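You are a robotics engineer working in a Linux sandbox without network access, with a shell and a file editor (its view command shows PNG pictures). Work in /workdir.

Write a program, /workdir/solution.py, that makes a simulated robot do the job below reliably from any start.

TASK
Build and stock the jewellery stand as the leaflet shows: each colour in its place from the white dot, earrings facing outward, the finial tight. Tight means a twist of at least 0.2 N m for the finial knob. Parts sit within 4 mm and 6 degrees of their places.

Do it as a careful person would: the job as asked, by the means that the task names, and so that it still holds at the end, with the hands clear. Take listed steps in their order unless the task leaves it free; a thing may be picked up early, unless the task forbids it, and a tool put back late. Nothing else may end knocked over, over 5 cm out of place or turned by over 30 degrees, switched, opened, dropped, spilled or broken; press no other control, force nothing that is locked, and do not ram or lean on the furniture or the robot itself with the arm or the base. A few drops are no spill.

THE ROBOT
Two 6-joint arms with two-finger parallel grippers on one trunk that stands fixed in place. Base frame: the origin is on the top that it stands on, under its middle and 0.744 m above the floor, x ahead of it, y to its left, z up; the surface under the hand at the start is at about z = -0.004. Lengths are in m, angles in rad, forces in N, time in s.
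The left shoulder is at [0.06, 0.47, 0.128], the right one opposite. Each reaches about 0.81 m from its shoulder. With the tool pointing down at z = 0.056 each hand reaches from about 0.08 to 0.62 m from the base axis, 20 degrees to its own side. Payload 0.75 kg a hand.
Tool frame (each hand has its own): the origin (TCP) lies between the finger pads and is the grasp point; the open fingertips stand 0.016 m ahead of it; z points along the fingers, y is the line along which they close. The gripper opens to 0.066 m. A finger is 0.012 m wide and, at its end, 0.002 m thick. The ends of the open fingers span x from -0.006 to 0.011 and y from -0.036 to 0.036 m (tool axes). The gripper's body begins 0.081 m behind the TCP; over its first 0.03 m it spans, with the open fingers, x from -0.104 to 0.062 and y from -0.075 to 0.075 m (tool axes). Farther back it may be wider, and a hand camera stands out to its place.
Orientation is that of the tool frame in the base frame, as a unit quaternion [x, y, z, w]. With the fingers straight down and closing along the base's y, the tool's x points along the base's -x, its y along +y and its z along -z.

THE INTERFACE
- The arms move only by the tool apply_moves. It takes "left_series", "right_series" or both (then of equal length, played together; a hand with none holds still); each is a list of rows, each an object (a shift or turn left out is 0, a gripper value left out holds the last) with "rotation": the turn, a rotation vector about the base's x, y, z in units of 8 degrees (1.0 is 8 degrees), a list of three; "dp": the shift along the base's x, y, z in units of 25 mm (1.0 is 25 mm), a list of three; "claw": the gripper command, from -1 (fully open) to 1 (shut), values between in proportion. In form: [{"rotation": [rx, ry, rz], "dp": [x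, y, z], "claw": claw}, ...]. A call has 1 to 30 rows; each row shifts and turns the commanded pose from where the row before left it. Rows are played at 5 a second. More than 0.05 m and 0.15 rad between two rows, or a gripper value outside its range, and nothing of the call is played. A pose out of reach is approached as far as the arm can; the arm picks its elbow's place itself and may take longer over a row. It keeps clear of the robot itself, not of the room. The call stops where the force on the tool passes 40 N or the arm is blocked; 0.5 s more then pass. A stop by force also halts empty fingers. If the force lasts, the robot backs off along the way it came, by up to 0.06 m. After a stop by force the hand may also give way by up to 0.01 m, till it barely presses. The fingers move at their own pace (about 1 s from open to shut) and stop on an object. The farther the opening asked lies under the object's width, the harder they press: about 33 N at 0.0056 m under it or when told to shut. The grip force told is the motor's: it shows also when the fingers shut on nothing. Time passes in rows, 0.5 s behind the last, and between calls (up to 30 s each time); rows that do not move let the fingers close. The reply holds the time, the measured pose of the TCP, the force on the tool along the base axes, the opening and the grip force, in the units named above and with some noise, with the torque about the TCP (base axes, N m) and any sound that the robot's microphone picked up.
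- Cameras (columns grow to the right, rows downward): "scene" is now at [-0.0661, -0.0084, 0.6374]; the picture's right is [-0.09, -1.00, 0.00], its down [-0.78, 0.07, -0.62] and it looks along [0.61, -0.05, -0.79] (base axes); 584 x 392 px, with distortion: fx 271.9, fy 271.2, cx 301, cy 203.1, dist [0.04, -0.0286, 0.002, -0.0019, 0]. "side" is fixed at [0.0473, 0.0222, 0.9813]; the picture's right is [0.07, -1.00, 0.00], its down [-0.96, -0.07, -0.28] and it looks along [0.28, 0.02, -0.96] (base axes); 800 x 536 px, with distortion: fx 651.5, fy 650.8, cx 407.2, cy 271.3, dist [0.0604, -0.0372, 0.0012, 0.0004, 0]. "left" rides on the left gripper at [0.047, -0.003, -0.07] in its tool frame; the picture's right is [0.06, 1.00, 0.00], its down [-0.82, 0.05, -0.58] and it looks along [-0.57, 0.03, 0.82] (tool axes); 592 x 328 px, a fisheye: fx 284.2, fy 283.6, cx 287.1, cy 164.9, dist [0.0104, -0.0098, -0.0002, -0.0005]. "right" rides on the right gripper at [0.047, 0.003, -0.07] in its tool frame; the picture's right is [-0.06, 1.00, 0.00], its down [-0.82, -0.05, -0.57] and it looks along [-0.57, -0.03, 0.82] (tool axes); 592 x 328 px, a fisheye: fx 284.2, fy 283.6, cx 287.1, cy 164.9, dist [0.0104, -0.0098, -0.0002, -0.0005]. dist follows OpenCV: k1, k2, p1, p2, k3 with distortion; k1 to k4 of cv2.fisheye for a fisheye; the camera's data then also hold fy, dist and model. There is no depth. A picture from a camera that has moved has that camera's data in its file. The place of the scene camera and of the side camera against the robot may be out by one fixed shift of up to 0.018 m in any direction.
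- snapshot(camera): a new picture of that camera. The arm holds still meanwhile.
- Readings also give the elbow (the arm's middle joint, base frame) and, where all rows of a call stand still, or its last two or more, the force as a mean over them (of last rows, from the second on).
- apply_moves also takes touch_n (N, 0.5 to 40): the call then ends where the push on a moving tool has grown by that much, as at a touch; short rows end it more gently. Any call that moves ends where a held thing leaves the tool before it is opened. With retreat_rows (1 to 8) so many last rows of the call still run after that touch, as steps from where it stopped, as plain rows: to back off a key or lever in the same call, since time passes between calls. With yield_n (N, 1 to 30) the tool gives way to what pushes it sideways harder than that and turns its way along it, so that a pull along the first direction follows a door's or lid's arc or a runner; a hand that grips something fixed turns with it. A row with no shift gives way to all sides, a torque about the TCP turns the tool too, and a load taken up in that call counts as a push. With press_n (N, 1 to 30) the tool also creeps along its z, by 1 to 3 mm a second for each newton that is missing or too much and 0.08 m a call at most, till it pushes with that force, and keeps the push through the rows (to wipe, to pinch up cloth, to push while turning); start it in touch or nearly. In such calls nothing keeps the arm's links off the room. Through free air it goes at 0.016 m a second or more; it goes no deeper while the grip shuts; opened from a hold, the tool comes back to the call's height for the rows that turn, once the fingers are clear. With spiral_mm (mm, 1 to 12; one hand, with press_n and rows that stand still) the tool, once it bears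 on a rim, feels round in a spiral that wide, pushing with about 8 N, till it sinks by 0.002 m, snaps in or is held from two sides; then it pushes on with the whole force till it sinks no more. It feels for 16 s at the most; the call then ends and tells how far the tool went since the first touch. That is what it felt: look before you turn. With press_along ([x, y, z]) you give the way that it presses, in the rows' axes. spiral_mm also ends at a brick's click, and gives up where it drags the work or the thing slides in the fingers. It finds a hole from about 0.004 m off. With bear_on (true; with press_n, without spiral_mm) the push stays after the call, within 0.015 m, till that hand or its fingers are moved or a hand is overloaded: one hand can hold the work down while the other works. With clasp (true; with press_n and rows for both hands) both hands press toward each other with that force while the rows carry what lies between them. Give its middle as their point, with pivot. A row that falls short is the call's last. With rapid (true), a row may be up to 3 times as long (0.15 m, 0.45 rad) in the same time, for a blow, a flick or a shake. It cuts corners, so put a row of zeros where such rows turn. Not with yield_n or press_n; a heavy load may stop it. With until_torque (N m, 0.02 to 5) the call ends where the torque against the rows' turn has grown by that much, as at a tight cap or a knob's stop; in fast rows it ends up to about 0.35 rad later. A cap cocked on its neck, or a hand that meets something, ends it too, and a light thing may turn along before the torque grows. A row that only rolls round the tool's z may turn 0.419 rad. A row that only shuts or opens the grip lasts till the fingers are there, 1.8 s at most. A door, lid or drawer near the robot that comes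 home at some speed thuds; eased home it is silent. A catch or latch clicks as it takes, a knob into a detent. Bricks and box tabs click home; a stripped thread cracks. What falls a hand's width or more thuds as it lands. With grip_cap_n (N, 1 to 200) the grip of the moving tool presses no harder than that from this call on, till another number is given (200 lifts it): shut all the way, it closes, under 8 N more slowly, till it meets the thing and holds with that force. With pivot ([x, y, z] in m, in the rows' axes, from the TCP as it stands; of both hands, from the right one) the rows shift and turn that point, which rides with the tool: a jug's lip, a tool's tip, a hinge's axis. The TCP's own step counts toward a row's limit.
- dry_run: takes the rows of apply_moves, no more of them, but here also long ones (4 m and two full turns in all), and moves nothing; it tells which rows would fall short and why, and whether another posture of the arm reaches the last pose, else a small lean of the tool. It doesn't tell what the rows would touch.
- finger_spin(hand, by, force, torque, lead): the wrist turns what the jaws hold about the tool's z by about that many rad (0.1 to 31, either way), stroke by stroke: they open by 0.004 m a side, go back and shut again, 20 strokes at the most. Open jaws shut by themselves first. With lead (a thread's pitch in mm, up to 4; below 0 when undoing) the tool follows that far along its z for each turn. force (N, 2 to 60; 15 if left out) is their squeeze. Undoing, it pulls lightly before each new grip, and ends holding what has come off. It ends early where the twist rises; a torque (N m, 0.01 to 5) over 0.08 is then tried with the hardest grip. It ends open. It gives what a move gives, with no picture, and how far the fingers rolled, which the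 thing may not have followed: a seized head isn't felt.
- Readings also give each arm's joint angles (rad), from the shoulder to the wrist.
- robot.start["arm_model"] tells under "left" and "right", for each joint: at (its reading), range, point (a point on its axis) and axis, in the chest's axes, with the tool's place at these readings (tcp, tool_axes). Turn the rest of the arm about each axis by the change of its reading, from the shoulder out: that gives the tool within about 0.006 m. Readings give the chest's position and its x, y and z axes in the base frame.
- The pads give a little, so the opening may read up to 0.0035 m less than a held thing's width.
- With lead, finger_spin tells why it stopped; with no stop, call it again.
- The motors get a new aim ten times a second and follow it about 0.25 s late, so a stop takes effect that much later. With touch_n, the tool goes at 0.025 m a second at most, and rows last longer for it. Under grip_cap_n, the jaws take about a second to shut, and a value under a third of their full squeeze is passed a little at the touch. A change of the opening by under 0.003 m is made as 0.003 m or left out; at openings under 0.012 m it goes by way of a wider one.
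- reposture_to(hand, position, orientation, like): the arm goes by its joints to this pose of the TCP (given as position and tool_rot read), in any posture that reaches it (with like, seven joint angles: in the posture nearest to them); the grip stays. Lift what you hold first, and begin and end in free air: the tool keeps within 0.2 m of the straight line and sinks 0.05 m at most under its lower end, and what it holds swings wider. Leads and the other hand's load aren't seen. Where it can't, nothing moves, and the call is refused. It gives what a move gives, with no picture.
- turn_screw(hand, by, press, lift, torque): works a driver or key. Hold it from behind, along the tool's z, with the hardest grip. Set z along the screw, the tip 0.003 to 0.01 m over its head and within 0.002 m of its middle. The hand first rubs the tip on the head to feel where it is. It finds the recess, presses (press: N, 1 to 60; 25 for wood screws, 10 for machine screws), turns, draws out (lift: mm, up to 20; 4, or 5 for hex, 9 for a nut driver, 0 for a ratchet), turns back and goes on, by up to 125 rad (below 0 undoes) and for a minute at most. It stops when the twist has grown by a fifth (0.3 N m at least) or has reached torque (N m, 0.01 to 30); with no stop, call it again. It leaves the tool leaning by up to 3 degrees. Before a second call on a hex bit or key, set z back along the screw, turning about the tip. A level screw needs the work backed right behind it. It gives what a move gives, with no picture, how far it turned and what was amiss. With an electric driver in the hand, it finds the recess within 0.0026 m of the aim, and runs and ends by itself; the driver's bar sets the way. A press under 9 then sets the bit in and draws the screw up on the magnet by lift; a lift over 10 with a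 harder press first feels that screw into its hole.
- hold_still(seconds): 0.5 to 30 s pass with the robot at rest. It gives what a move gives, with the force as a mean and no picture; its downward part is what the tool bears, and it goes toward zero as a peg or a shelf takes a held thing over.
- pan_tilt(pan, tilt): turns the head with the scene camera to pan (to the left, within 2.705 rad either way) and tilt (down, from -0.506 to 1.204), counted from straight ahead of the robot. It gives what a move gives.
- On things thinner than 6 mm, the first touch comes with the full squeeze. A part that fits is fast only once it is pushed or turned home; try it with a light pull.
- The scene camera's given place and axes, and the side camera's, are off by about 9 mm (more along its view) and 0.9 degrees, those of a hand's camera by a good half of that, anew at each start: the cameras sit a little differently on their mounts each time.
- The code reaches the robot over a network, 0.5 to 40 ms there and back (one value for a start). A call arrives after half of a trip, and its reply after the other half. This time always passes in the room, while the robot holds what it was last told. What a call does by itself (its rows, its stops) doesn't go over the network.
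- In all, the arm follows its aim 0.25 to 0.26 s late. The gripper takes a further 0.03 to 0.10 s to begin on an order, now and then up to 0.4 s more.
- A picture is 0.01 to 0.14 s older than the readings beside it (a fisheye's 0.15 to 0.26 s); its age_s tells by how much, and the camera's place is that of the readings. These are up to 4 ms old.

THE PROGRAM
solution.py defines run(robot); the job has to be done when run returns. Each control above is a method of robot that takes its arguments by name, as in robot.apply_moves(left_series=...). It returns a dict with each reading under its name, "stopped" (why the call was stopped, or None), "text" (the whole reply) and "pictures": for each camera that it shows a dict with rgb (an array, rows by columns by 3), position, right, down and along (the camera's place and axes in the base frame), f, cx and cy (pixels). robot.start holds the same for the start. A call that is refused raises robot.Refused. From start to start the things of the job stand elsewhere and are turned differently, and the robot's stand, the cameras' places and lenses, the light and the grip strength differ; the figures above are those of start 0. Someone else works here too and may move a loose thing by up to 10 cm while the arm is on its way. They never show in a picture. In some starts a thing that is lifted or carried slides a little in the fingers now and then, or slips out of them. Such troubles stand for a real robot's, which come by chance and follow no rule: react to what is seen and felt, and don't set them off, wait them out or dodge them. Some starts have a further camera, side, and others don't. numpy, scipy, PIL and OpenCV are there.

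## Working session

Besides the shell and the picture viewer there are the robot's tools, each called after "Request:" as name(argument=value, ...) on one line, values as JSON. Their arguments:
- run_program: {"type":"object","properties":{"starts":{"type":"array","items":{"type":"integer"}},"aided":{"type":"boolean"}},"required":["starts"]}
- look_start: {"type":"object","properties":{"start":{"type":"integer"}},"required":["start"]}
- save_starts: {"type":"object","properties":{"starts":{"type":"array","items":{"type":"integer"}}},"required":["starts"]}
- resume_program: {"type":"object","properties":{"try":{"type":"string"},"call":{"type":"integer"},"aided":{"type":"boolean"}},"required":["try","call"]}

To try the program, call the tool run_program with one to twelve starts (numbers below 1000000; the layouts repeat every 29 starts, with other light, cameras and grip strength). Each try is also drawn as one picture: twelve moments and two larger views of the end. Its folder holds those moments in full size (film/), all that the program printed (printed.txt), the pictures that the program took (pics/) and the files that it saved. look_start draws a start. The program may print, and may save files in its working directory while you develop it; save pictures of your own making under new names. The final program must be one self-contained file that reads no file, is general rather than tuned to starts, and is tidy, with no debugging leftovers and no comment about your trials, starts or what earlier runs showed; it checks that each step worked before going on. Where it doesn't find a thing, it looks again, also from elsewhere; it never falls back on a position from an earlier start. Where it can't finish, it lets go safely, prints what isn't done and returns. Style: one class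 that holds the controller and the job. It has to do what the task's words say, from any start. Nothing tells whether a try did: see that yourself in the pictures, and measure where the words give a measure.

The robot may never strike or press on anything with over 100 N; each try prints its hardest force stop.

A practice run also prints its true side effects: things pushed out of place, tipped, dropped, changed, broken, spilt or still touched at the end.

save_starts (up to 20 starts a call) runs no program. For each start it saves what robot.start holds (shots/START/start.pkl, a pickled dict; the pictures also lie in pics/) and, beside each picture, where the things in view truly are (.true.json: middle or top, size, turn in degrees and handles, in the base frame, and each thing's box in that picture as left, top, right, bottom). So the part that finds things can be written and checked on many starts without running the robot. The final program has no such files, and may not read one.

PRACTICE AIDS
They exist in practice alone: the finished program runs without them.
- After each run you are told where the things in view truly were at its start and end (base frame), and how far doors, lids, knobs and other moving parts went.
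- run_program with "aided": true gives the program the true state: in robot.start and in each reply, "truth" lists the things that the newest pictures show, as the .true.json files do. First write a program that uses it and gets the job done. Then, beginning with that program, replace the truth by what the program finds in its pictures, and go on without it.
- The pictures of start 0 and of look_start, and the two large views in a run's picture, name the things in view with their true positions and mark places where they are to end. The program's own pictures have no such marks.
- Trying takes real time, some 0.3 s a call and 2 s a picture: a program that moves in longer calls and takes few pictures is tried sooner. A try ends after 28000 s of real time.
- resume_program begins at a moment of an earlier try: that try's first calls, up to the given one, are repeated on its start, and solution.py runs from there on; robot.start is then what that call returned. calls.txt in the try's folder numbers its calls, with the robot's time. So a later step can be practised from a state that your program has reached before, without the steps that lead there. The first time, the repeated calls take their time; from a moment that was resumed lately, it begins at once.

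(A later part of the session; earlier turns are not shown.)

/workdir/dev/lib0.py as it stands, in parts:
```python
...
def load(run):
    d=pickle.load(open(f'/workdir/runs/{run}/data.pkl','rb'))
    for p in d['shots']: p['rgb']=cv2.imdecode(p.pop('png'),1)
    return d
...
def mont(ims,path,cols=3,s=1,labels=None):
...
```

View /tmp/v/a.png

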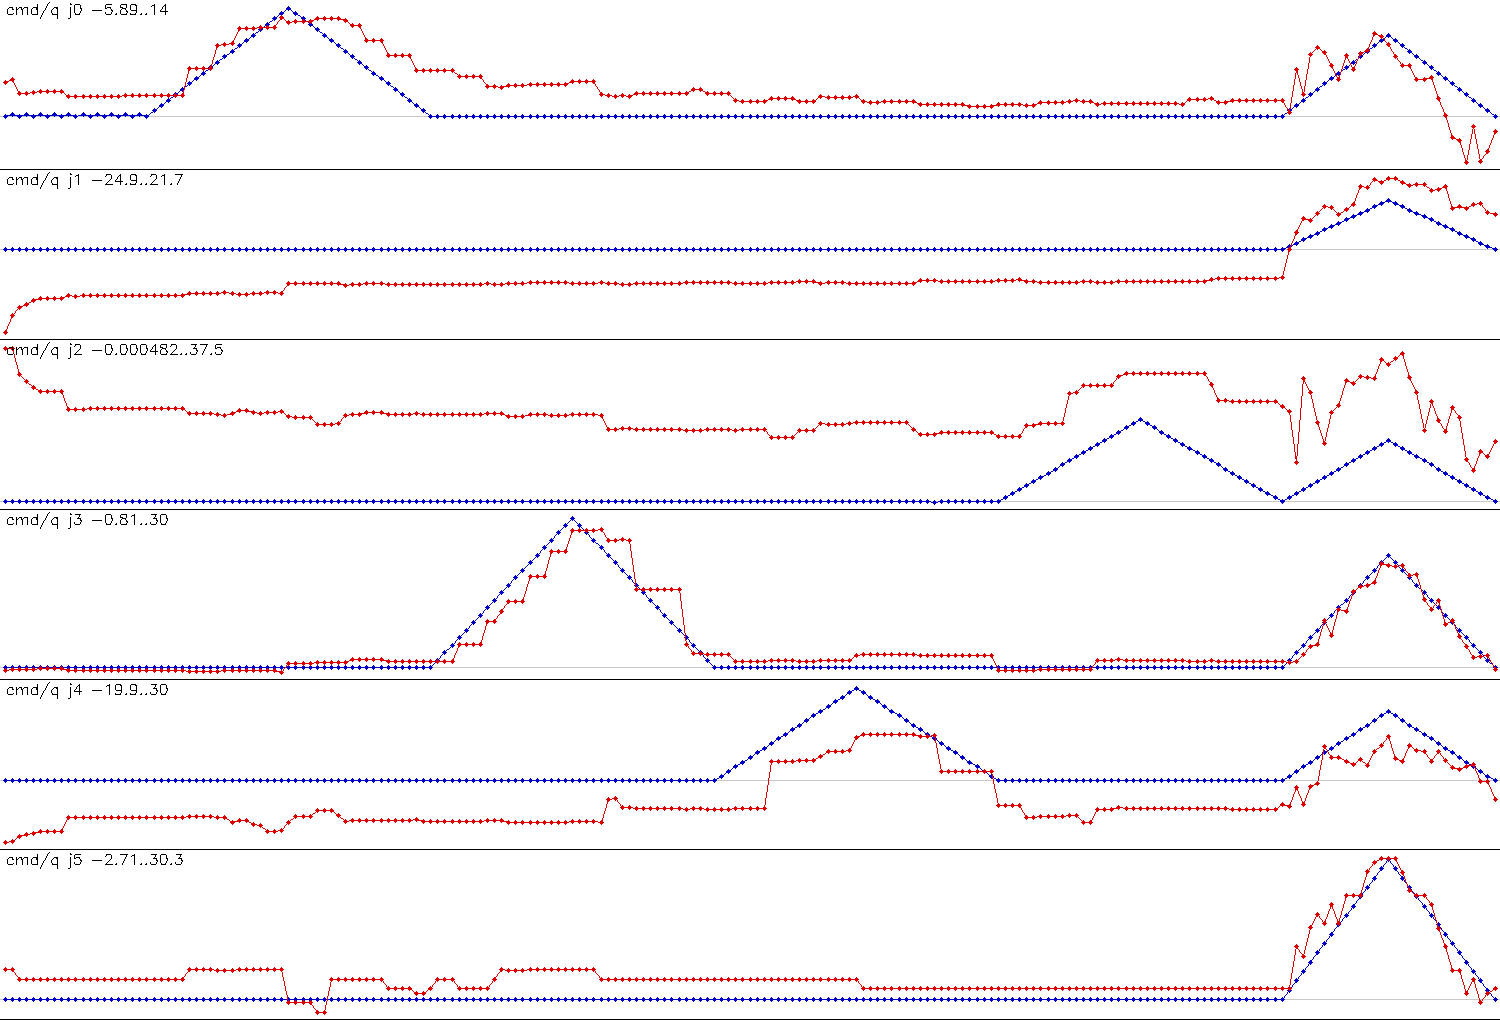

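```bash
cd /workdir; ls; ls dev runs; cat dev/lib0.py
```

```text
dev
pics
runs
shots
solution.py
start0
dev:
__pycache__
c1.py
c2.py
c3.py
j1.py
lib0.py
mont.py
truth.py
up.py
vis0.py

runs:
004_start0
005_start0
005_start12
005_start26
006_start0
007_start0
007_start1
008_start0
009_start0
import numpy as np, cv2, pickle
from scipy.spatial.transform import Rotation as Rot
J=[0,1,3,4,5,6]
def rv(v): return cv2.Rodrigues(np.asarray(v,float))[0]
def logr(R): return Rot.from_matrix(R).as_rotvec()
def T(R=np.eye(3),p=(0,0,0)):
    M=np.eye(4); M[:3,:3]=R; M[:3,3]=p; return M
def inv(M): return T(M[:3,:3].T,-M[:3,:3].T@M[:3,3])
def ap(M,P): return np.asarray(P)@M[:3,:3].T+M[:3,3]
DOWN=np.diag([-1.,1,-1])
def down(yaw,pitch=0,roll=0): return rv([0,0,yaw])@DOWN@rv([0,pitch,0])@rv([roll,0,0])
def campose(p): return T(orth(np.stack([p['right'],p['down'],p['along']],1)),p['position'])
def orth(R):
    u,_,v=np.linalg.svd(R); return u@v
def project(p,X):
    X=np.asarray(X,float); d=p['dist']
    if p['model']=='fisheye':
        r=np.hypot(X[...,0],X[...,1])+1e-12; t=np.arctan2(r,X[...,2]); t2=t*t
        k=t*(1+t2*(d[0]+t2*(d[1]+t2*(d[2]+t2*d[3]))))/r
        x,y=X[...,0]*k,X[...,1]*k
    else:
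        a,b=X[...,0]/X[...,2],X[...,1]/X[...,2]; r2=a*a+b*b; k=1+r2*(d[0]+r2*(d[1]+r2*d[4]))
        x=a*k+2*d[2]*a*b+d[3]*(r2+2*a*a); y=b*k+d[2]*(r2+2*b*b)+2*d[3]*a*b
    return np.stack([x*p['f']+p['cx'],y*p['fy']+p['cy']],-1)
def rays(p,uv):
    uv=np.asarray(uv,float); d=p['dist']
    x=(uv[...,0]-p['cx'])/p['f']; y=(uv[...,1]-p['cy'])/p['fy']
    if p['model']=='fisheye':
        r=np.hypot(x,y)+1e-12; t=r.copy()
        for _ in range(8):
            t2=t*t; t=r/(1+t2*(d[0]+t2*(d[1]+t2*(d[2]+t2*d[3]))))
        return np.stack([x/r*np.sin(t),y/r*np.sin(t),np.cos(t)],-1)
    a,b=x.copy(),y.copy()
    for _ in range(10):
        r2=a*a+b*b; k=1+r2*(d[0]+r2*(d[1]+r2*d[4]))
        a,b=(x-2*d[2]*a*b-d[3]*(r2+2*a*a))/k,(y-d[2]*(r2+2*b*b)-2*d[3]*a*b)/k
    v=np.stack([a,b,np.ones_like(a)],-1); return v/np.linalg.norm(v,axis=-1,keepdims=True)
class Kin:
    def __init__(s,start,h):
        m=start['arm_model'][h]; C=T(np.array(start['chest axes']).T,start['chest position'])
        s.q0=np.array(m['at'])[J]; s.lim=np.array(m['range'])[J]
        s.pt=ap(C,np.array(m['point'])[J]); a=np.array(m['axis'])[J]@C[:3,:3].T; s.ax=a/np.linalg.norm(a,axis=1,keepdims=True)
        s.M=C@T(orth(np.array(m['tool_axes']).T),m['tcp'])
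    def fk(s,q,full=False):
        A=np.eye(4); P=[];X=[]
        for i in range(6):
            P.append(ap(A,s.pt[i])); X.append(A[:3,:3]@s.ax[i])
            R=rv(s.ax[i]*(q[i]-s.q0[i])); A=A@T(R,s.pt[i]-R@s.pt[i])
        A=A@s.M
        if not full: return A
        P=np.array(P);X=np.array(X)
        return A,np.vstack([np.cross(X,A[:3,3]-P).T,X.T]),P,X
    def ik(s,M,q):
        q=np.array(q,float)
        for _ in range(60):
            A,Jm,_,_=s.fk(q,True); e=np.r_[M[:3,3]-A[:3,3],logr(M[:3,:3]@A[:3,:3].T)]
            if np.abs(e).max()<1e-6: break
            dq=np.linalg.solve(Jm.T@Jm+1e-5*np.eye(6),Jm.T@e); q+=dq*min(1,0.4/np.abs(dq).max())
        ok=np.abs(e).max()<1e-4 and (q>s.lim[:,0]).all() and (q<s.lim[:,1]).all()
        return q,ok
class Bot:
    def __init__(s,robot):
        s.r=robot; s.last=robot.start; s.k={h:Kin(robot.start,h) for h in('left','right')}
        s.cmd={h:s.pose(h) for h in s.k}; s.log=[]; s.shots=[]
    def pose(s,h): return T(Rot.from_quat(s.last[h+'_tool_rot']).as_matrix(),s.last[h+'_position'])
    def q(s,h): return np.array(s.last[h+'_joint angles'])[J]
    def play(s,h,poses,claw=None,**kw):
        rows=[]
        for M in poses:
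            r={'dp':((M[:3,3]-s.cmd[h][:3,3])/.025).tolist(),'rotation':(logr(M[:3,:3]@s.cmd[h][:3,:3].T)/np.radians(8)).tolist()}
            if claw is not None: r['claw']=claw
            rows.append(r); s.cmd[h]=M
        for i in range(0,len(rows),30):
            s.last=s.r.apply_moves(**{h+'_series':rows[i:i+30]},**kw)
            if s.last['stopped']: print('STOP',s.last['stopped']); break
        s.log.append((h,s.cmd[h].copy(),{k:v for k,v in s.last.items() if k not in('pictures','truth')}))
    def go(s,h,M,claw=None,settle=2,step=.04,**kw):
        A=s.cmd[h]; d=M[:3,3]-A[:3,3]; w=logr(M[:3,:3]@A[:3,:3].T)
        n=max(1,int(np.ceil(max(np.linalg.norm(d)/step,np.linalg.norm(w)/.14))))
        s.play(h,[T(rv(w*k/n)@A[:3,:3],A[:3,3]+d*k/n) for k in range(1,n+1)]+[M]*settle,claw,**kw)
    def snap(s,c,tag=''):
        r=s.r.snapshot(camera=c); p=r['pictures'][c]
        p=dict(p,cam=c,tag=tag,read={k:v for k,v in s.last.items() if k not in('pictures','text')},truth=r.get('truth'))
        s.shots.append(p); return p
    def save(s):
        st={k:v for k,v in s.r.start.items() if k!='pictures'}
        for p in s.shots: p['png']=cv2.imencode('.png',p.pop('rgb'))[1]
        pickle.dump(dict(start=st,log=s.log,shots=s.shots),open('data.pkl','wb'))
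def load(run):
    d=pickle.load(open(f'/workdir/runs/{run}/data.pkl','rb'))
    for p in d['shots']: p['rgb']=cv2.imdecode(p.pop('png'),1)
    return d
CAM=T(orth(np.array([[0,1,0],[-.82,0,-.573],[-.573,0,.82]]).T),[.047,0,-.07])
def view(target,yaw,pitch,dist,ang=0.3,roll=0):
    """tool pose from which target is seen at dist, ang rad off the tool axis"""
    R=down(yaw,pitch,roll); t=CAM[:3,3]+dist*np.array([-np.sin(ang),0,np.cos(ang)])
    return T(R,np.array(target)-R@t)
def mont(ims,path,cols=3,s=1,labels=None):
    ims=[cv2.resize(i,None,fx=s,fy=s,interpolation=cv2.INTER_CUBIC if s>1 else cv2.INTER_AREA) for i in ims]
    h=max(i.shape[0] for i in ims); w=max(i.shape[1] for i in ims); rows=(len(ims)+cols-1)//cols
    out=np.zeros((rows*h,cols*w,3),np.uint8)
    for k,im in enumerate(ims):
        if im.ndim==2: im=np.dstack([im]*3)
        im=im.copy(); cv2.putText(im,str(labels[k] if labels else k),(3,14),0,0.5,(0,255,0),1)
        out[(k//cols)*h:(k//cols)*h+im.shape[0],(k%cols)*w:(k%cols)*w+im.shape[1]]=im
    cv2.imwrite(path,out[...,::-1])
HAND=np.array([[.002,s*y,z,r] for s in(-1,1) for y,z,r in((.035,.008,.01),(.04,-.01,.014),(.045,-.03,.02),(.05,-.06,.028),(.05,-.1,.032))]+[[0,0,-.11,.04],[-.08,0,-.11,.035],[.047,0,-.075,.018],[0,0,-.16,.045],[0,0,-.2,.05]])
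def spheres(k,q):
    A,_,P,_=k.fk(q,True)
    S=np.c_[ap(A,HAND[:,:3]),HAND[:,3]]
    arm=[np.r_[P[2]+(P[4]-P[2])*t,.05] for t in np.linspace(0,.85,7)]+[np.r_[P[1]+(P[2]-P[1])*t,.05] for t in np.linspace(.3,.85,4)]
    return np.vstack([S,arm])
def clear(k,q,obs):
    S=spheres(k,q)
    dh=np.maximum(np.linalg.norm(S[:,None,:2]-obs[None,:,:2],axis=2)-obs[None,:,2],0); dz=np.maximum(S[:,None,2]-obs[None,:,3],0)
    return (np.hypot(dh,dz)-S[:,3:4]).min()
def truth_obs(tr):
    o=[[t['centre'][0],t['centre'][1],max(t['size'][:2])/2+(.06 if 'card' in t['name'] else 0),t['foot_top_z'][1]] for t in tr]
    o+=[[0,0,9,0],[0,0,.07,.8]]+[[x,y,.03,z] for y in np.arange(-.1,.42,.04) for x,z in((.55,.1),(.6,.33))]
    return np.array(o)
def good(k,q): return q[2]>.4 and abs(q[4])<2.1 and q[4]>.25 and (q>k.lim[:,0]+.1).all() and (q<k.lim[:,1]-.1).all()
def solve(k,M,h):
    d=M[:3,3]-k.pt[1]; a=np.arctan2(d[1],d[0])*k.ax[0][2]
    for w in(0,1.5,-1.5):
        q,ok=k.ik(M,[a,.2,1.3,0,1.5,w])
        if ok and good(k,q): return q
def jgo(b,h,q1,claw=None,settle=4):
    k=b.k[h]; q0,_=k.ik(b.cmd[h],b.q(h)); n=1
    while True:
        P=[k.fk(q0+(q1-q0)*i/n) for i in range(n+1)]
        if all(np.linalg.norm(A[:3,3]-B[:3,3])<.045 and np.linalg.norm(logr(A[:3,:3]@B[:3,:3].T))<.14 for A,B in zip(P,P[1:])): break
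        n+=1+n//4
    b.play(h,P[1:]+[P[-1]]*settle,claw)
def safe_go(b,h,q1,obs,m=.02,**kw):
    k=b.k[h]; q0,_=k.ik(b.cmd[h],b.q(h))
    free=lambda a,c: all(clear(k,a+(c-a)*t,obs)>m for t in np.linspace(0,1,15)[1:])
    if free(q0,q1): jgo(b,h,q1,**kw); return True
    for up in(.2,.4,.6):
        a=q0-[0,up,0,0,0,0]; c=q1-[0,up,0,0,0,0]
        if free(q0,a) and free(a,c) and free(c,q1):
            jgo(b,h,a,settle=0); jgo(b,h,c,settle=0); jgo(b,h,q1,**kw); return True
    return False
PARK=np.array([-.1,-.5,1.7,0,1.8,0])
def plot(series,path,w=1500,h=170):
    out=[]
    for name,ys in series:
        im=np.full((h,w,3),255,np.uint8); lo=min(np.min(y) for y in ys); hi=max(np.max(y) for y in ys)+1e-9
        if lo<0<hi: cv2.line(im,(0,int(h-8+lo/(hi-lo)*(h-16))),(w,int(h-8+lo/(hi-lo)*(h-16))),(200,200,200))
        for y,c in zip(ys,[(200,0,0),(0,0,220),(0,150,0),(0,0,0)]):
            P=np.c_[np.linspace(5,w-5,len(y)),h-8-(np.array(y)-lo)/(hi-lo)*(h-16)].astype(np.int32); cv2.polylines(im,[P],False,c)
            for p in P: cv2.circle(im,tuple(map(int,p)),2,c,-1)
        cv2.putText(im,'%s %.3g..%.3g'%(name,lo,hi),(5,14),0,.5,(0,0,0)); im[-1]=0; out.append(im)
    cv2.imwrite(path,np.vstack(out))
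```

```bash
cd /workdir; cat dev/vis0.py; cat dev/c3.py
```

```text
from lib0 import *
def se3(x): return T(rv(x[3:6]),x[:3])
def log3(M): return np.r_[M[:3,3],logr(M[:3,:3])]
def sample(im,uv):
    uv=np.asarray(uv,np.float32); sh=uv.shape[:-1]; f=uv.reshape(-1,2); n=len(f)
    f=np.vstack([f,np.zeros((-n%1024,2),np.float32)]).reshape(-1,1024,2)
    o=cv2.remap(im,f,None,cv2.INTER_LINEAR)
    return o.reshape((-1,)+im.shape[2:])[:n].reshape(sh+im.shape[2:])
class View:
    def __init__(s,p,mask=None):
        s.p=p; s.M=campose(p); s.rgb=p['rgb']
        s.im=cv2.GaussianBlur(p['rgb'].astype(np.float32),(0,0),.6)
        gx=cv2.Scharr(s.im,-1,1,0)/32; gy=cv2.Scharr(s.im,-1,0,1)/32
        s.gx,s.gy=gx,gy
        xx,yy,xy=(gx*gx).sum(2),(gy*gy).sum(2),(gx*gy).sum(2)
        s.ok=np.ones(xx.shape,np.float32) if mask is None else (~mask).astype(np.float32)
        s.ok[:2]=s.ok[-2:]=s.ok[:,:2]=s.ok[:,-2:]=0
        s.ori=np.dstack([xx-yy,2*xy])*(s.ok/(xx+yy+36))[...,None]
def circle(r,z,n,c=(0,0),pol=0,w=1):
    a=(np.arange(n)+.5)*2*np.pi/n; u=np.c_[np.cos(a),np.sin(a),0*a]
    return np.c_[u*r+[c[0],c[1],z],-u[:,1],u[:,0],0*a,pol+0*a,w+0*a]
def line(a,b,n,pol=0,w=1):
    a,b=np.array(a,float),np.array(b,float); t=((np.arange(n)+1)/(n+1))[:,None]
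    return np.c_[a+(b-a)*t,np.tile(np.r_[(b-a)/np.linalg.norm(b-a),pol,w],(n,1))]
def rect(hx,hy,z,nx,ny,c=(0,0),yaw=0,pol=0,w=1):
    C=(np.array([[-hx,-hy,z],[hx,-hy,z],[hx,hy,z],[-hx,hy,z]])+[c[0],c[1],0])@rv([0,0,yaw]).T
    return np.vstack([line(C[i],C[(i+1)%4],(nx,ny)[i%2],pol,w) for i in range(4)])
def lathe(prof,eye,n=24,m=4):
    E=[circle(r,z,n) for r,z in prof if r>0]
    d=np.hypot(*eye[:2]); az=np.arctan2(eye[1],eye[0])
    for k,((r0,z0),(r1,z1)) in enumerate(zip(prof,prof[1:])):
        if z1==z0: continue
        c=(r0+(r1-r0)/(z1-z0)*(eye[2]-z0))/d
        for sg in(-1,1):
            a=az+sg*np.arccos(np.clip(c,-1,1)); u=np.array([np.cos(a),np.sin(a)])
            E.append(line(np.r_[u*r0,z0],np.r_[u*r1,z1],m if np.isscalar(m) else m[k],w=float(abs(c)<.98)))
    return np.vstack(E)
def box(hx,hy,z0,z1,nx,ny,nz):
    return np.vstack([rect(hx,hy,z0,nx,ny),rect(hx,hy,z1,nx,ny)]+[line([a*hx,b*hy,z0],[a*hx,b*hy,z1],nz) for a in(-1,1) for b in(-1,1)])
def in_lathe(prof,X,e=1.5e-4):
    r,z=np.array(prof).T
    return (X[...,2]>z[0]+e)&(X[...,2]<z[-1]-e)&(np.hypot(X[...,0],X[...,1])<np.interp(X[...,2],z,r)-e)
def in_box(hx,hy,z0,z1,X,e=1e-4): return (np.abs(X[...,0])<hx-e)&(np.abs(X[...,1])<hy-e)&(X[...,2]>z0+e)&(X[...,2]<z1-e)
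STEPS=np.r_[.0005,.001,np.arange(.0015,.02,.0015),np.arange(.02,.2,.003)]
def march(E,eye):
    d=eye-E[:,:3]; d/=np.linalg.norm(d,axis=1,keepdims=True)
    return E[:,None,:3]+d[:,None]*STEPS[None,:,None]
def near(E,eye): return ((eye-E[:,:3])[:,:2]*np.c_[E[:,4],-E[:,3]]).sum(1)>0
def image_edges(v,M,E):
    X=ap(M,E[:,:3]); uv=project(v.p,X); t=project(v.p,X+E[:,3:6]@M[:3,:3].T*1e-4)-uv
    t/=np.linalg.norm(t,axis=1,keepdims=True)+1e-12
    return X,uv,np.c_[-t[:,1],t[:,0]]
def match(v,uv,n,pol,reach):
    o=np.arange(-reach-.5,reach+.51,.5); Q=uv[:,None]+n[:,None]*o[None,:,None]
    g=sample(v.gx,Q)*n[:,None,:1]+sample(v.gy,Q)*n[:,None,1:]
    m=np.linalg.norm(g,axis=2)*(g.sum(2)*pol[:,None]>=0)
    pk=(m[:,1:-1]>=m[:,:-2])&(m[:,1:-1]>m[:,2:])
    sc=np.sqrt(m[:,1:-1])*pk*np.exp(-.5*(o[1:-1]/reach)**2); k=sc.argmax(1)+1; i=np.arange(len(k))
    a,b,c=m[i,np.maximum(k-2,0)],m[i,k],m[i,np.minimum(k+2,len(o)-1)]
    off=o[k]+np.clip(.5*(a-c)/np.minimum(a-2*b+c,-1e-6),-.5,.5)
    seen=sample(v.ok,uv+n*off[:,None])*sample(v.ok,uv)>.99
    return off,seen*(sc.max(1)>0)*b*b/(b*b+36),seen
def jac(v,M,P,n):
    X=ap(M,P); uv=project(v.p,X)
    G=np.stack([((project(v.p,X+M[:3,k]*1e-5)-uv)*n).sum(1)/1e-5 for k in range(3)],1)
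    return np.c_[G,np.cross(P,G)]
def fit(v,model,M,sig,reaches=(6,4,3,2,1.5,1.5)):
    M0=M; W=np.diag(1/np.array(sig)**2)
    for reach in reaches:
        E=model(inv(M)[:3,3]); X,uv,n=image_edges(v,M,E); off,w,seen=match(v,uv,n,E[:,6],reach); w=w*E[:,7]
        A=jac(v,M,E[:,:3],n); x=np.zeros(6); x0=log3(inv(M)@M0)
        for c in(1,.6,.4,.3):
            r=off-A@x; ww=w/(1+(r/(c*reach))**2)**2/.5**2; H=(A*ww[:,None]).T@A
            x=np.linalg.solve(H+W,A.T@(ww*off)+W@x0)
        M=M@se3(x)
    r=off-A@x
    return M,H,(w*np.exp(-r*r/2/.7**2)).sum()/max((seen*E[:,7]).sum(),1),(seen*E[:,7]).sum()
def search(v,model,M,span,step=1.5,rolls=(0,),blur=1):
    best=None; o=np.arange(-span,span+.1,step); G=np.stack(np.meshgrid(o,o),-1).reshape(-1,2); ori=cv2.GaussianBlur(v.ori,(0,0),blur)
    for a in rolls:
        Ma=M@se3([0,0,0,0,0,a]); E=model(inv(Ma)[:3,3]); E=E[E[:,7]>0]; X,uv,n=image_edges(v,Ma,E)
        c=np.c_[n[:,0]**2-n[:,1]**2,2*n[:,0]*n[:,1]]*E[:,7:]
        sc=(sample(ori,uv[None]+G[:,None])*c).sum((1,2))/E[:,7].sum(); k=sc.argmax()
        if best is None or sc[k]>best[0]:
            m=uv.mean(0); best=(sc[k],T(rv(np.cross(rays(v.p,m),rays(v.p,m+G[k]))))@Ma)
    return best[1]
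def draw(v,E,M,s=2,crop=True):
    X,uv,n=image_edges(v,M,E[E[:,7]>0]); im=cv2.resize(v.rgb,None,fx=s,fy=s,interpolation=cv2.INTER_CUBIC)
    U=(uv+.5)*s-.5
    for u,k in zip(U,n):
        t=np.array([k[1],-k[0]])*1.2
        if np.abs(u).max()<1e4: cv2.line(im,tuple(((u-t)*16).astype(int)),tuple(((u+t)*16).astype(int)),(0,255,255),1,cv2.LINE_AA,4)
    if crop:
        a=np.maximum(U.min(0)-12*s,0).astype(int); b=np.maximum(U.max(0)+12*s,a+9).astype(int); im=im[a[1]:b[1],a[0]:b[0]]
    return im[::-1,::-1] if v.p['model']=='fisheye' else im
def finger_mask(shots):
    A=np.array([cv2.GaussianBlur(p['rgb'],(0,0),1).max(2) for p in shots]); m=np.percentile(A,80,axis=0)<85
    return cv2.dilate(m.astype(np.uint8),np.ones((7,7)))>0
BASE=dict(R=.095,rs=.06905,L=.0215,Wd=.0035,L2=.02007,W2=.0019,dz=.0007,sq=.00906,rd=.0855,dot=.0064)
def base_model(g,s=1):
    def f(eye):
        eye=eye/s
        E=[circle(g['R'],0,90),rect(g['sq'],g['sq'],0,5,5,pol=1),circle(g['dot'],0,12,(0,-g['rd']),pol=-1)]
        for k in range(6):
            a=rect(g['Wd'],g['L'],0,1,10,(g['rs'],0),k*np.pi/3,pol=1); b=rect(g['W2'],g['L2'],-g['dz'],1,10,(g['rs'],0),k*np.pi/3,pol=1)
            d=eye-b[:,:3]; hit=(b[:,:3]+d/d[:,2:]*g['dz'])@rv([0,0,k*np.pi/3])
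            vis=(np.abs(hit[:,0]-g['rs'])<g['Wd'])&(np.abs(hit[:,1])<g['L'])
            b[:,7]=vis; a[:,7]=~vis&near(a,eye)
            E+=[a,b]
        E=np.vstack(E); E[:,:3]*=s; return E
    return f
def refine(obs,maker,g,free,s,its=4,sig=None):
    """obs: list of [view,M]; joint fit of geometry and poses"""
    g=dict(g)
    for it in range(its):
        S=np.eye(len(free))/.003**2; b=np.zeros(len(free)); rs=[]
        for o in obs:
            v=o[0]; sg=sig or [.05]*3+[.3]*3
            o[1]=M=fit(v,maker(g,s),o[1],sg,(3,2) if it<its//2 else (1.5,1.5))[0]; eye=inv(M)[:3,3]
            E=maker(g,s)(eye); X,uv,n=image_edges(v,M,E); reach=3 if it<its//2 else 1.5
            off,w,_=match(v,uv,n,E[:,6],reach); w=w*E[:,7]; rs+=list(off[w>.5]); w=w/(1+(off/(reach*.5))**2)**2/.25
            A=jac(v,M,E[:,:3],n)
            B=np.stack([((project(v.p,ap(M,maker({**g,k:g[k]+1e-5},s)(eye)[:,:3]))-uv)*n).sum(1)/1e-5 for k in free],1)
            AW=A.T*w; Hi=np.linalg.inv(AW@A+np.diag(1/np.array(sg)**2)); C=AW@B
            S+=(B.T*w)@B-C.T@Hi@C; b+=(B.T*w)@off-C.T@Hi@(AW@off)
        x=np.linalg.solve(S,b)
        for k,d in zip(free,x): g[k]+=d
    sd=np.sqrt(np.diag(np.linalg.inv(S)))
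    print(' '.join('%s=%.2f(%.2f)'%(k,g[k]*1e3,e*1e3) for k,e in zip(free,sd)),'med res',np.median(np.abs(rs)).round(3))
    return g
def tpose(t,z=None): return T(rv([0,0,np.radians(t['yaw'])]),[t['centre'][0],t['centre'][1],t['foot_top_z'][0] if z is None else z])
from vis0 import *
from scipy.optimize import least_squares
np.set_printoptions(precision=2,suppress=True,linewidth=200)
D=pickle.load(open('/tmp/cal.pkl','rb'))
def grav(k,q):
    A,_,P,X=k.fk(q,True); ms=[(1,.79,P[1]+(P[2]-P[1])*.68),(2,.32,P[2]+(P[4]-P[2])*.35),(3,.41,P[2]+(P[4]-P[2])*.84),(4,.115,ap(A,[0,0,-.155])),(5,.6,ap(A,[-.022,0,-.1]))]
    return np.array([sum(X[j]@np.cross(c-P[j],[0,0,-9.81*m]) for i,m,c in ms if i>=j) for j in range(6)])
for key,d in D.items():
    k=d['k']; L=d['L']; print(key)
    for i,l in enumerate(L):
        l['g']=grav(k,l['q']); l['dir']=np.sign(l['q']-L[i-1]['q']); l['W']=np.linalg.cholesky(np.linalg.inv(np.linalg.inv(l['H']+np.eye(6))+np.diag([2e-4]*3+[2e-3]*3)**2)).T
    def err(x):
        B=d['B']@se3([x[12],x[13],x[14],0,0,x[15]]); o=[]
        for l in L:
            M=l['M'].copy(); M[:3,3]*=1+x[16]
            q=l['q']+x[:6]+x[17:23]*l['g']+x[23:29]*np.tanh(l['g']/.03)+x[29:35]*l['dir']+x[35:41]*(l['q']-k.q0)
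            o.append(log3(inv(M)@inv(k.fk(q)@d['C']@se3(x[6:12]))@B))
        return np.array(o)
    for name,use in(('off',[]),('+grav',[0]),('+gsign',[0,1]),('+dir',[0,1,2]),('+gain',[0,1,2,3])):
        sg=np.r_[[.04]*6,[.005]*3,[.01]*3,[.0005]*3,.005,.003,np.concatenate([[.03 if i in use else 1e-9]*6 for i in range(4)])]
        fr=sg>1e-8
        def full(y): x=np.zeros(41); x[fr]=y*sg[fr]; return x
        f=lambda y:np.array([l['W']@e for l,e in zip(L,err(full(y)))])
        y=np.zeros(fr.sum())
        for it in range(5):
            r=f(y); w=np.repeat(1/(1+(r*r).sum(1)/30) if it>1 else np.ones(len(r)),6); A=np.stack([(f(y+1e-3*u)-r).ravel()/1e-3 for u in np.eye(len(y))],1)
            Hh=(A.T*w)@A+np.eye(len(y)); y-=np.linalg.solve(Hh,(A.T*w)@r.ravel()+y)
        sd=full(np.sqrt(np.diag(np.linalg.inv(Hh))))
        x=full(y); e=err(x); print(' ',name,'cost %.0f'%(30*np.log1p((f(y)**2).sum(1)/30).sum()),'mm',np.median(np.abs(e[:,:3]),0)*1.48e3,'deg',np.degrees(np.median(np.abs(e[:,3:]),0)*1.48))
        if name=='+gain': print('    sd',np.degrees(sd[:6]),sd[6:9]*1e3,np.degrees(sd[17:35]),sd[35:]*100,sd[16]*100)
        if name=='+gain': print('    off',np.degrees(x[:6]),'cam',x[6:9]*1e3,np.degrees(x[9:12]),'s',x[16]*100,'\n    grav',np.degrees(x[17:23]),'sign',np.degrees(x[23:29]),'\n    dir',np.degrees(x[29:35]),'gain',x[35:41]*100)
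```

View /workdir/start0/pics/000_scene.png

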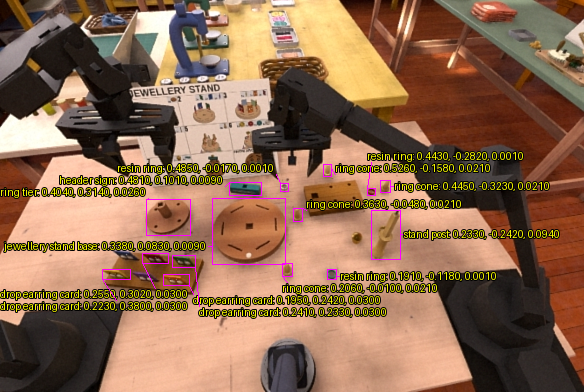

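```bash
mkdir -p /tmp/v; cd /workdir/dev; cat > /tmp/a.py <<'E'
import sys; sys.path.insert(0,'/workdir/dev')
from lib0 import *
d=load('006_start0')
S=d['shots']
ims=[S[i]['rgb'][::-1,::-1] for i in (3,7,11,15,20,22,25,30,34,38,42,46)]
mont(ims,'/tmp/v/a.png',3,1,labels=(3,7,11,15,20,22,25,30,34,38,42,46))
import pickle
s=pickle.load(open('/workdir/shots/0/start.pkl','rb'))
print(s['arm_model'])
cv2.imwrite('/tmp/v/b.png',cv2.resize(s['pictures']['side']['rgb'],None,fx=2,fy=2,interpolation=cv2.INTER_CUBIC)[...,::-1])
E
python /tmp/a.py; cat truth.py; cat /workdir/shots/0/pics/*scene.true.json | head -c 1500
```

```text
{'left': {'at': [0.85591, -0.02182, 0.0, 1.32715, -0.0007, 1.84516, 0.85382], 'range': [[-3.05433, 3.05433], [-1.81514, 1.22173], [0.0, 0.0], [0.03491, 3.10669], [-3.05433, 3.05433], [-1.8326, 2.19911], [-3.05433, 3.05433]], 'point': [[0.06, 0.47, -0.048], [0.06, 0.47, 0.0], [0.06, 0.47, 0.0], [0.0947, 0.43, 0.3013], [0.2213, 0.2842, 0.3537], [0.2845, 0.2114, 0.38], [0.284, 0.2121, 0.2752]], 'axis': [[0.0, 0.0, -1.0], [0.7551, 0.6556, 0.0], [0.0, 0.0, 0.0], [0.7551, 0.6556, 0.0], [-0.6326, 0.7287, -0.2623], [0.755, 0.6557, 0.0007], [0.0054, -0.0072, 1.0]], 'slides': [False, False, False, False, False, False, False], 'tcp': [0.2835, 0.2128, 0.1802], 'tool_axes': [[-1.0, 0.0011, 0.0046], [0.0011, 1.0, 0.0072], [-0.0046, 0.0072, -1.0]]}, 'right': {'at': [0.9697, 0.65467, 0.0, 0.64438, 0.0007, 1.8586, 0.96901], 'range': [[-3.05433, 3.05433], [-1.81514, 1.22173], [0.0, 0.0], [0.03491, 3.10669], [-3.05433, 3.05433], [-1.8326, 2.19911], [-3.05433, 3.05433]], 'point': [[0.06, -0.47, -0.048], [0.06, -0.47, 0.0], [0.06, -0.47, 0.0], [0.19, -0.2804, 0.2018], [0.299, -0.1215, 0.2555], [0.3535, -0.0421, 0.2823], [0.3525, -0.0434, 0.1776]], 'axis': [[0.0, 0.0, 1.0], [-0.8247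, 0.5655, 0.0], [0.0, 0.0, 0.0], [-0.8247, 0.5655, 0.0], [0.5448, 0.7944, 0.2685], [-0.8248, 0.5654, 0.0006], [-0.0095, -0.0129, -0.9999]], 'slides': [False, False, False, False, False, False, False], 'tcp': [0.3516, -0.0446, 0.0826], 'tool_axes': [[-1.0, 0.0, 0.0088], [-0.0002, 0.9999, -0.0129], [-0.0087, -0.0129, -0.9999]]}}
import json,glob
def things(s):
    out={}
    for f in glob.glob(f'/workdir/shots/{s}/pics/*.true.json'):
        for t in json.load(open(f))['things']:
            k=(t['name'],tuple(t.get('centre',t.get('top',[]))))
            out[k]={a:b for a,b in t.items() if a!='box'}
    return sorted(out.values(),key=lambda t:t['name'])
{"time_s": 0.0, "things": [{"name": "jewellery stand base", "centre": [0.338, 0.083, 0.009], "size": [0.192, 0.192, 0.026], "yaw": -90.0, "tilt": 0, "foot_top_z": [-0.004, 0.022], "box": [212, 198, 285, 264]}, {"name": "stand post", "centre": [0.233, -0.242, 0.094], "size": [0.031, 0.031, 0.196], "yaw": -75.0, "tilt": 0, "foot_top_z": [-0.004, 0.192], "box": [371, 210, 400, 259]}, {"name": "ring tier", "centre": [0.404, 0.314, 0.026], "size": [0.114, 0.114, 0.061], "yaw": -77.0, "tilt": 0, "foot_top_z": [-0.004, 0.057], "box": [146, 199, 190, 235]}, {"name": "header sign", "centre": [0.481, 0.101, 0.009], "size": [0.09, 0.022, 0.025], "yaw": -103.0, "tilt": 0, "foot_top_z": [-0.004, 0.021], "box": [229, 182, 261, 195]}, {"name": "ring cone", "centre": [0.363, -0.048, 0.021], "size": [0.024, 0.024, 0.049], "yaw": 22.0, "tilt": 0, "foot_top_z": [-0.004, 0.045], "box": [293, 208, 302, 221]}, {"name": "resin ring", "centre": [0.485, -0.017, 0.001], "size": [0.023, 0.023, 0.01], "yaw": -90.0, "tilt": 0, "foot_top_z": [-0.004, 0.006], "box": [280, 183, 288, 191]}, {"name": "ring cone", "centre": [0.206, -0.01, 0.021], "size": [0.024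, 0.024, 0.049], "yaw": -127.0, "tilt": 0, "foot_top_z": [-0.004, 0.045], "box": [282, 263, 292, 276]}, {"name": "resin ring", "centre": [0.191, -0.118, 0.001], "size": [0.023, 0.023, 0.01], "yaw": 15.0, "tilt": 0, "foot_top_z": [-0.004, 0.006], "box": [327, 269, 336, 279]}, {"name": "ring cone", "centre": [0.526, -0.158, 0.021], "size": [0.024, 0.024, 0
```

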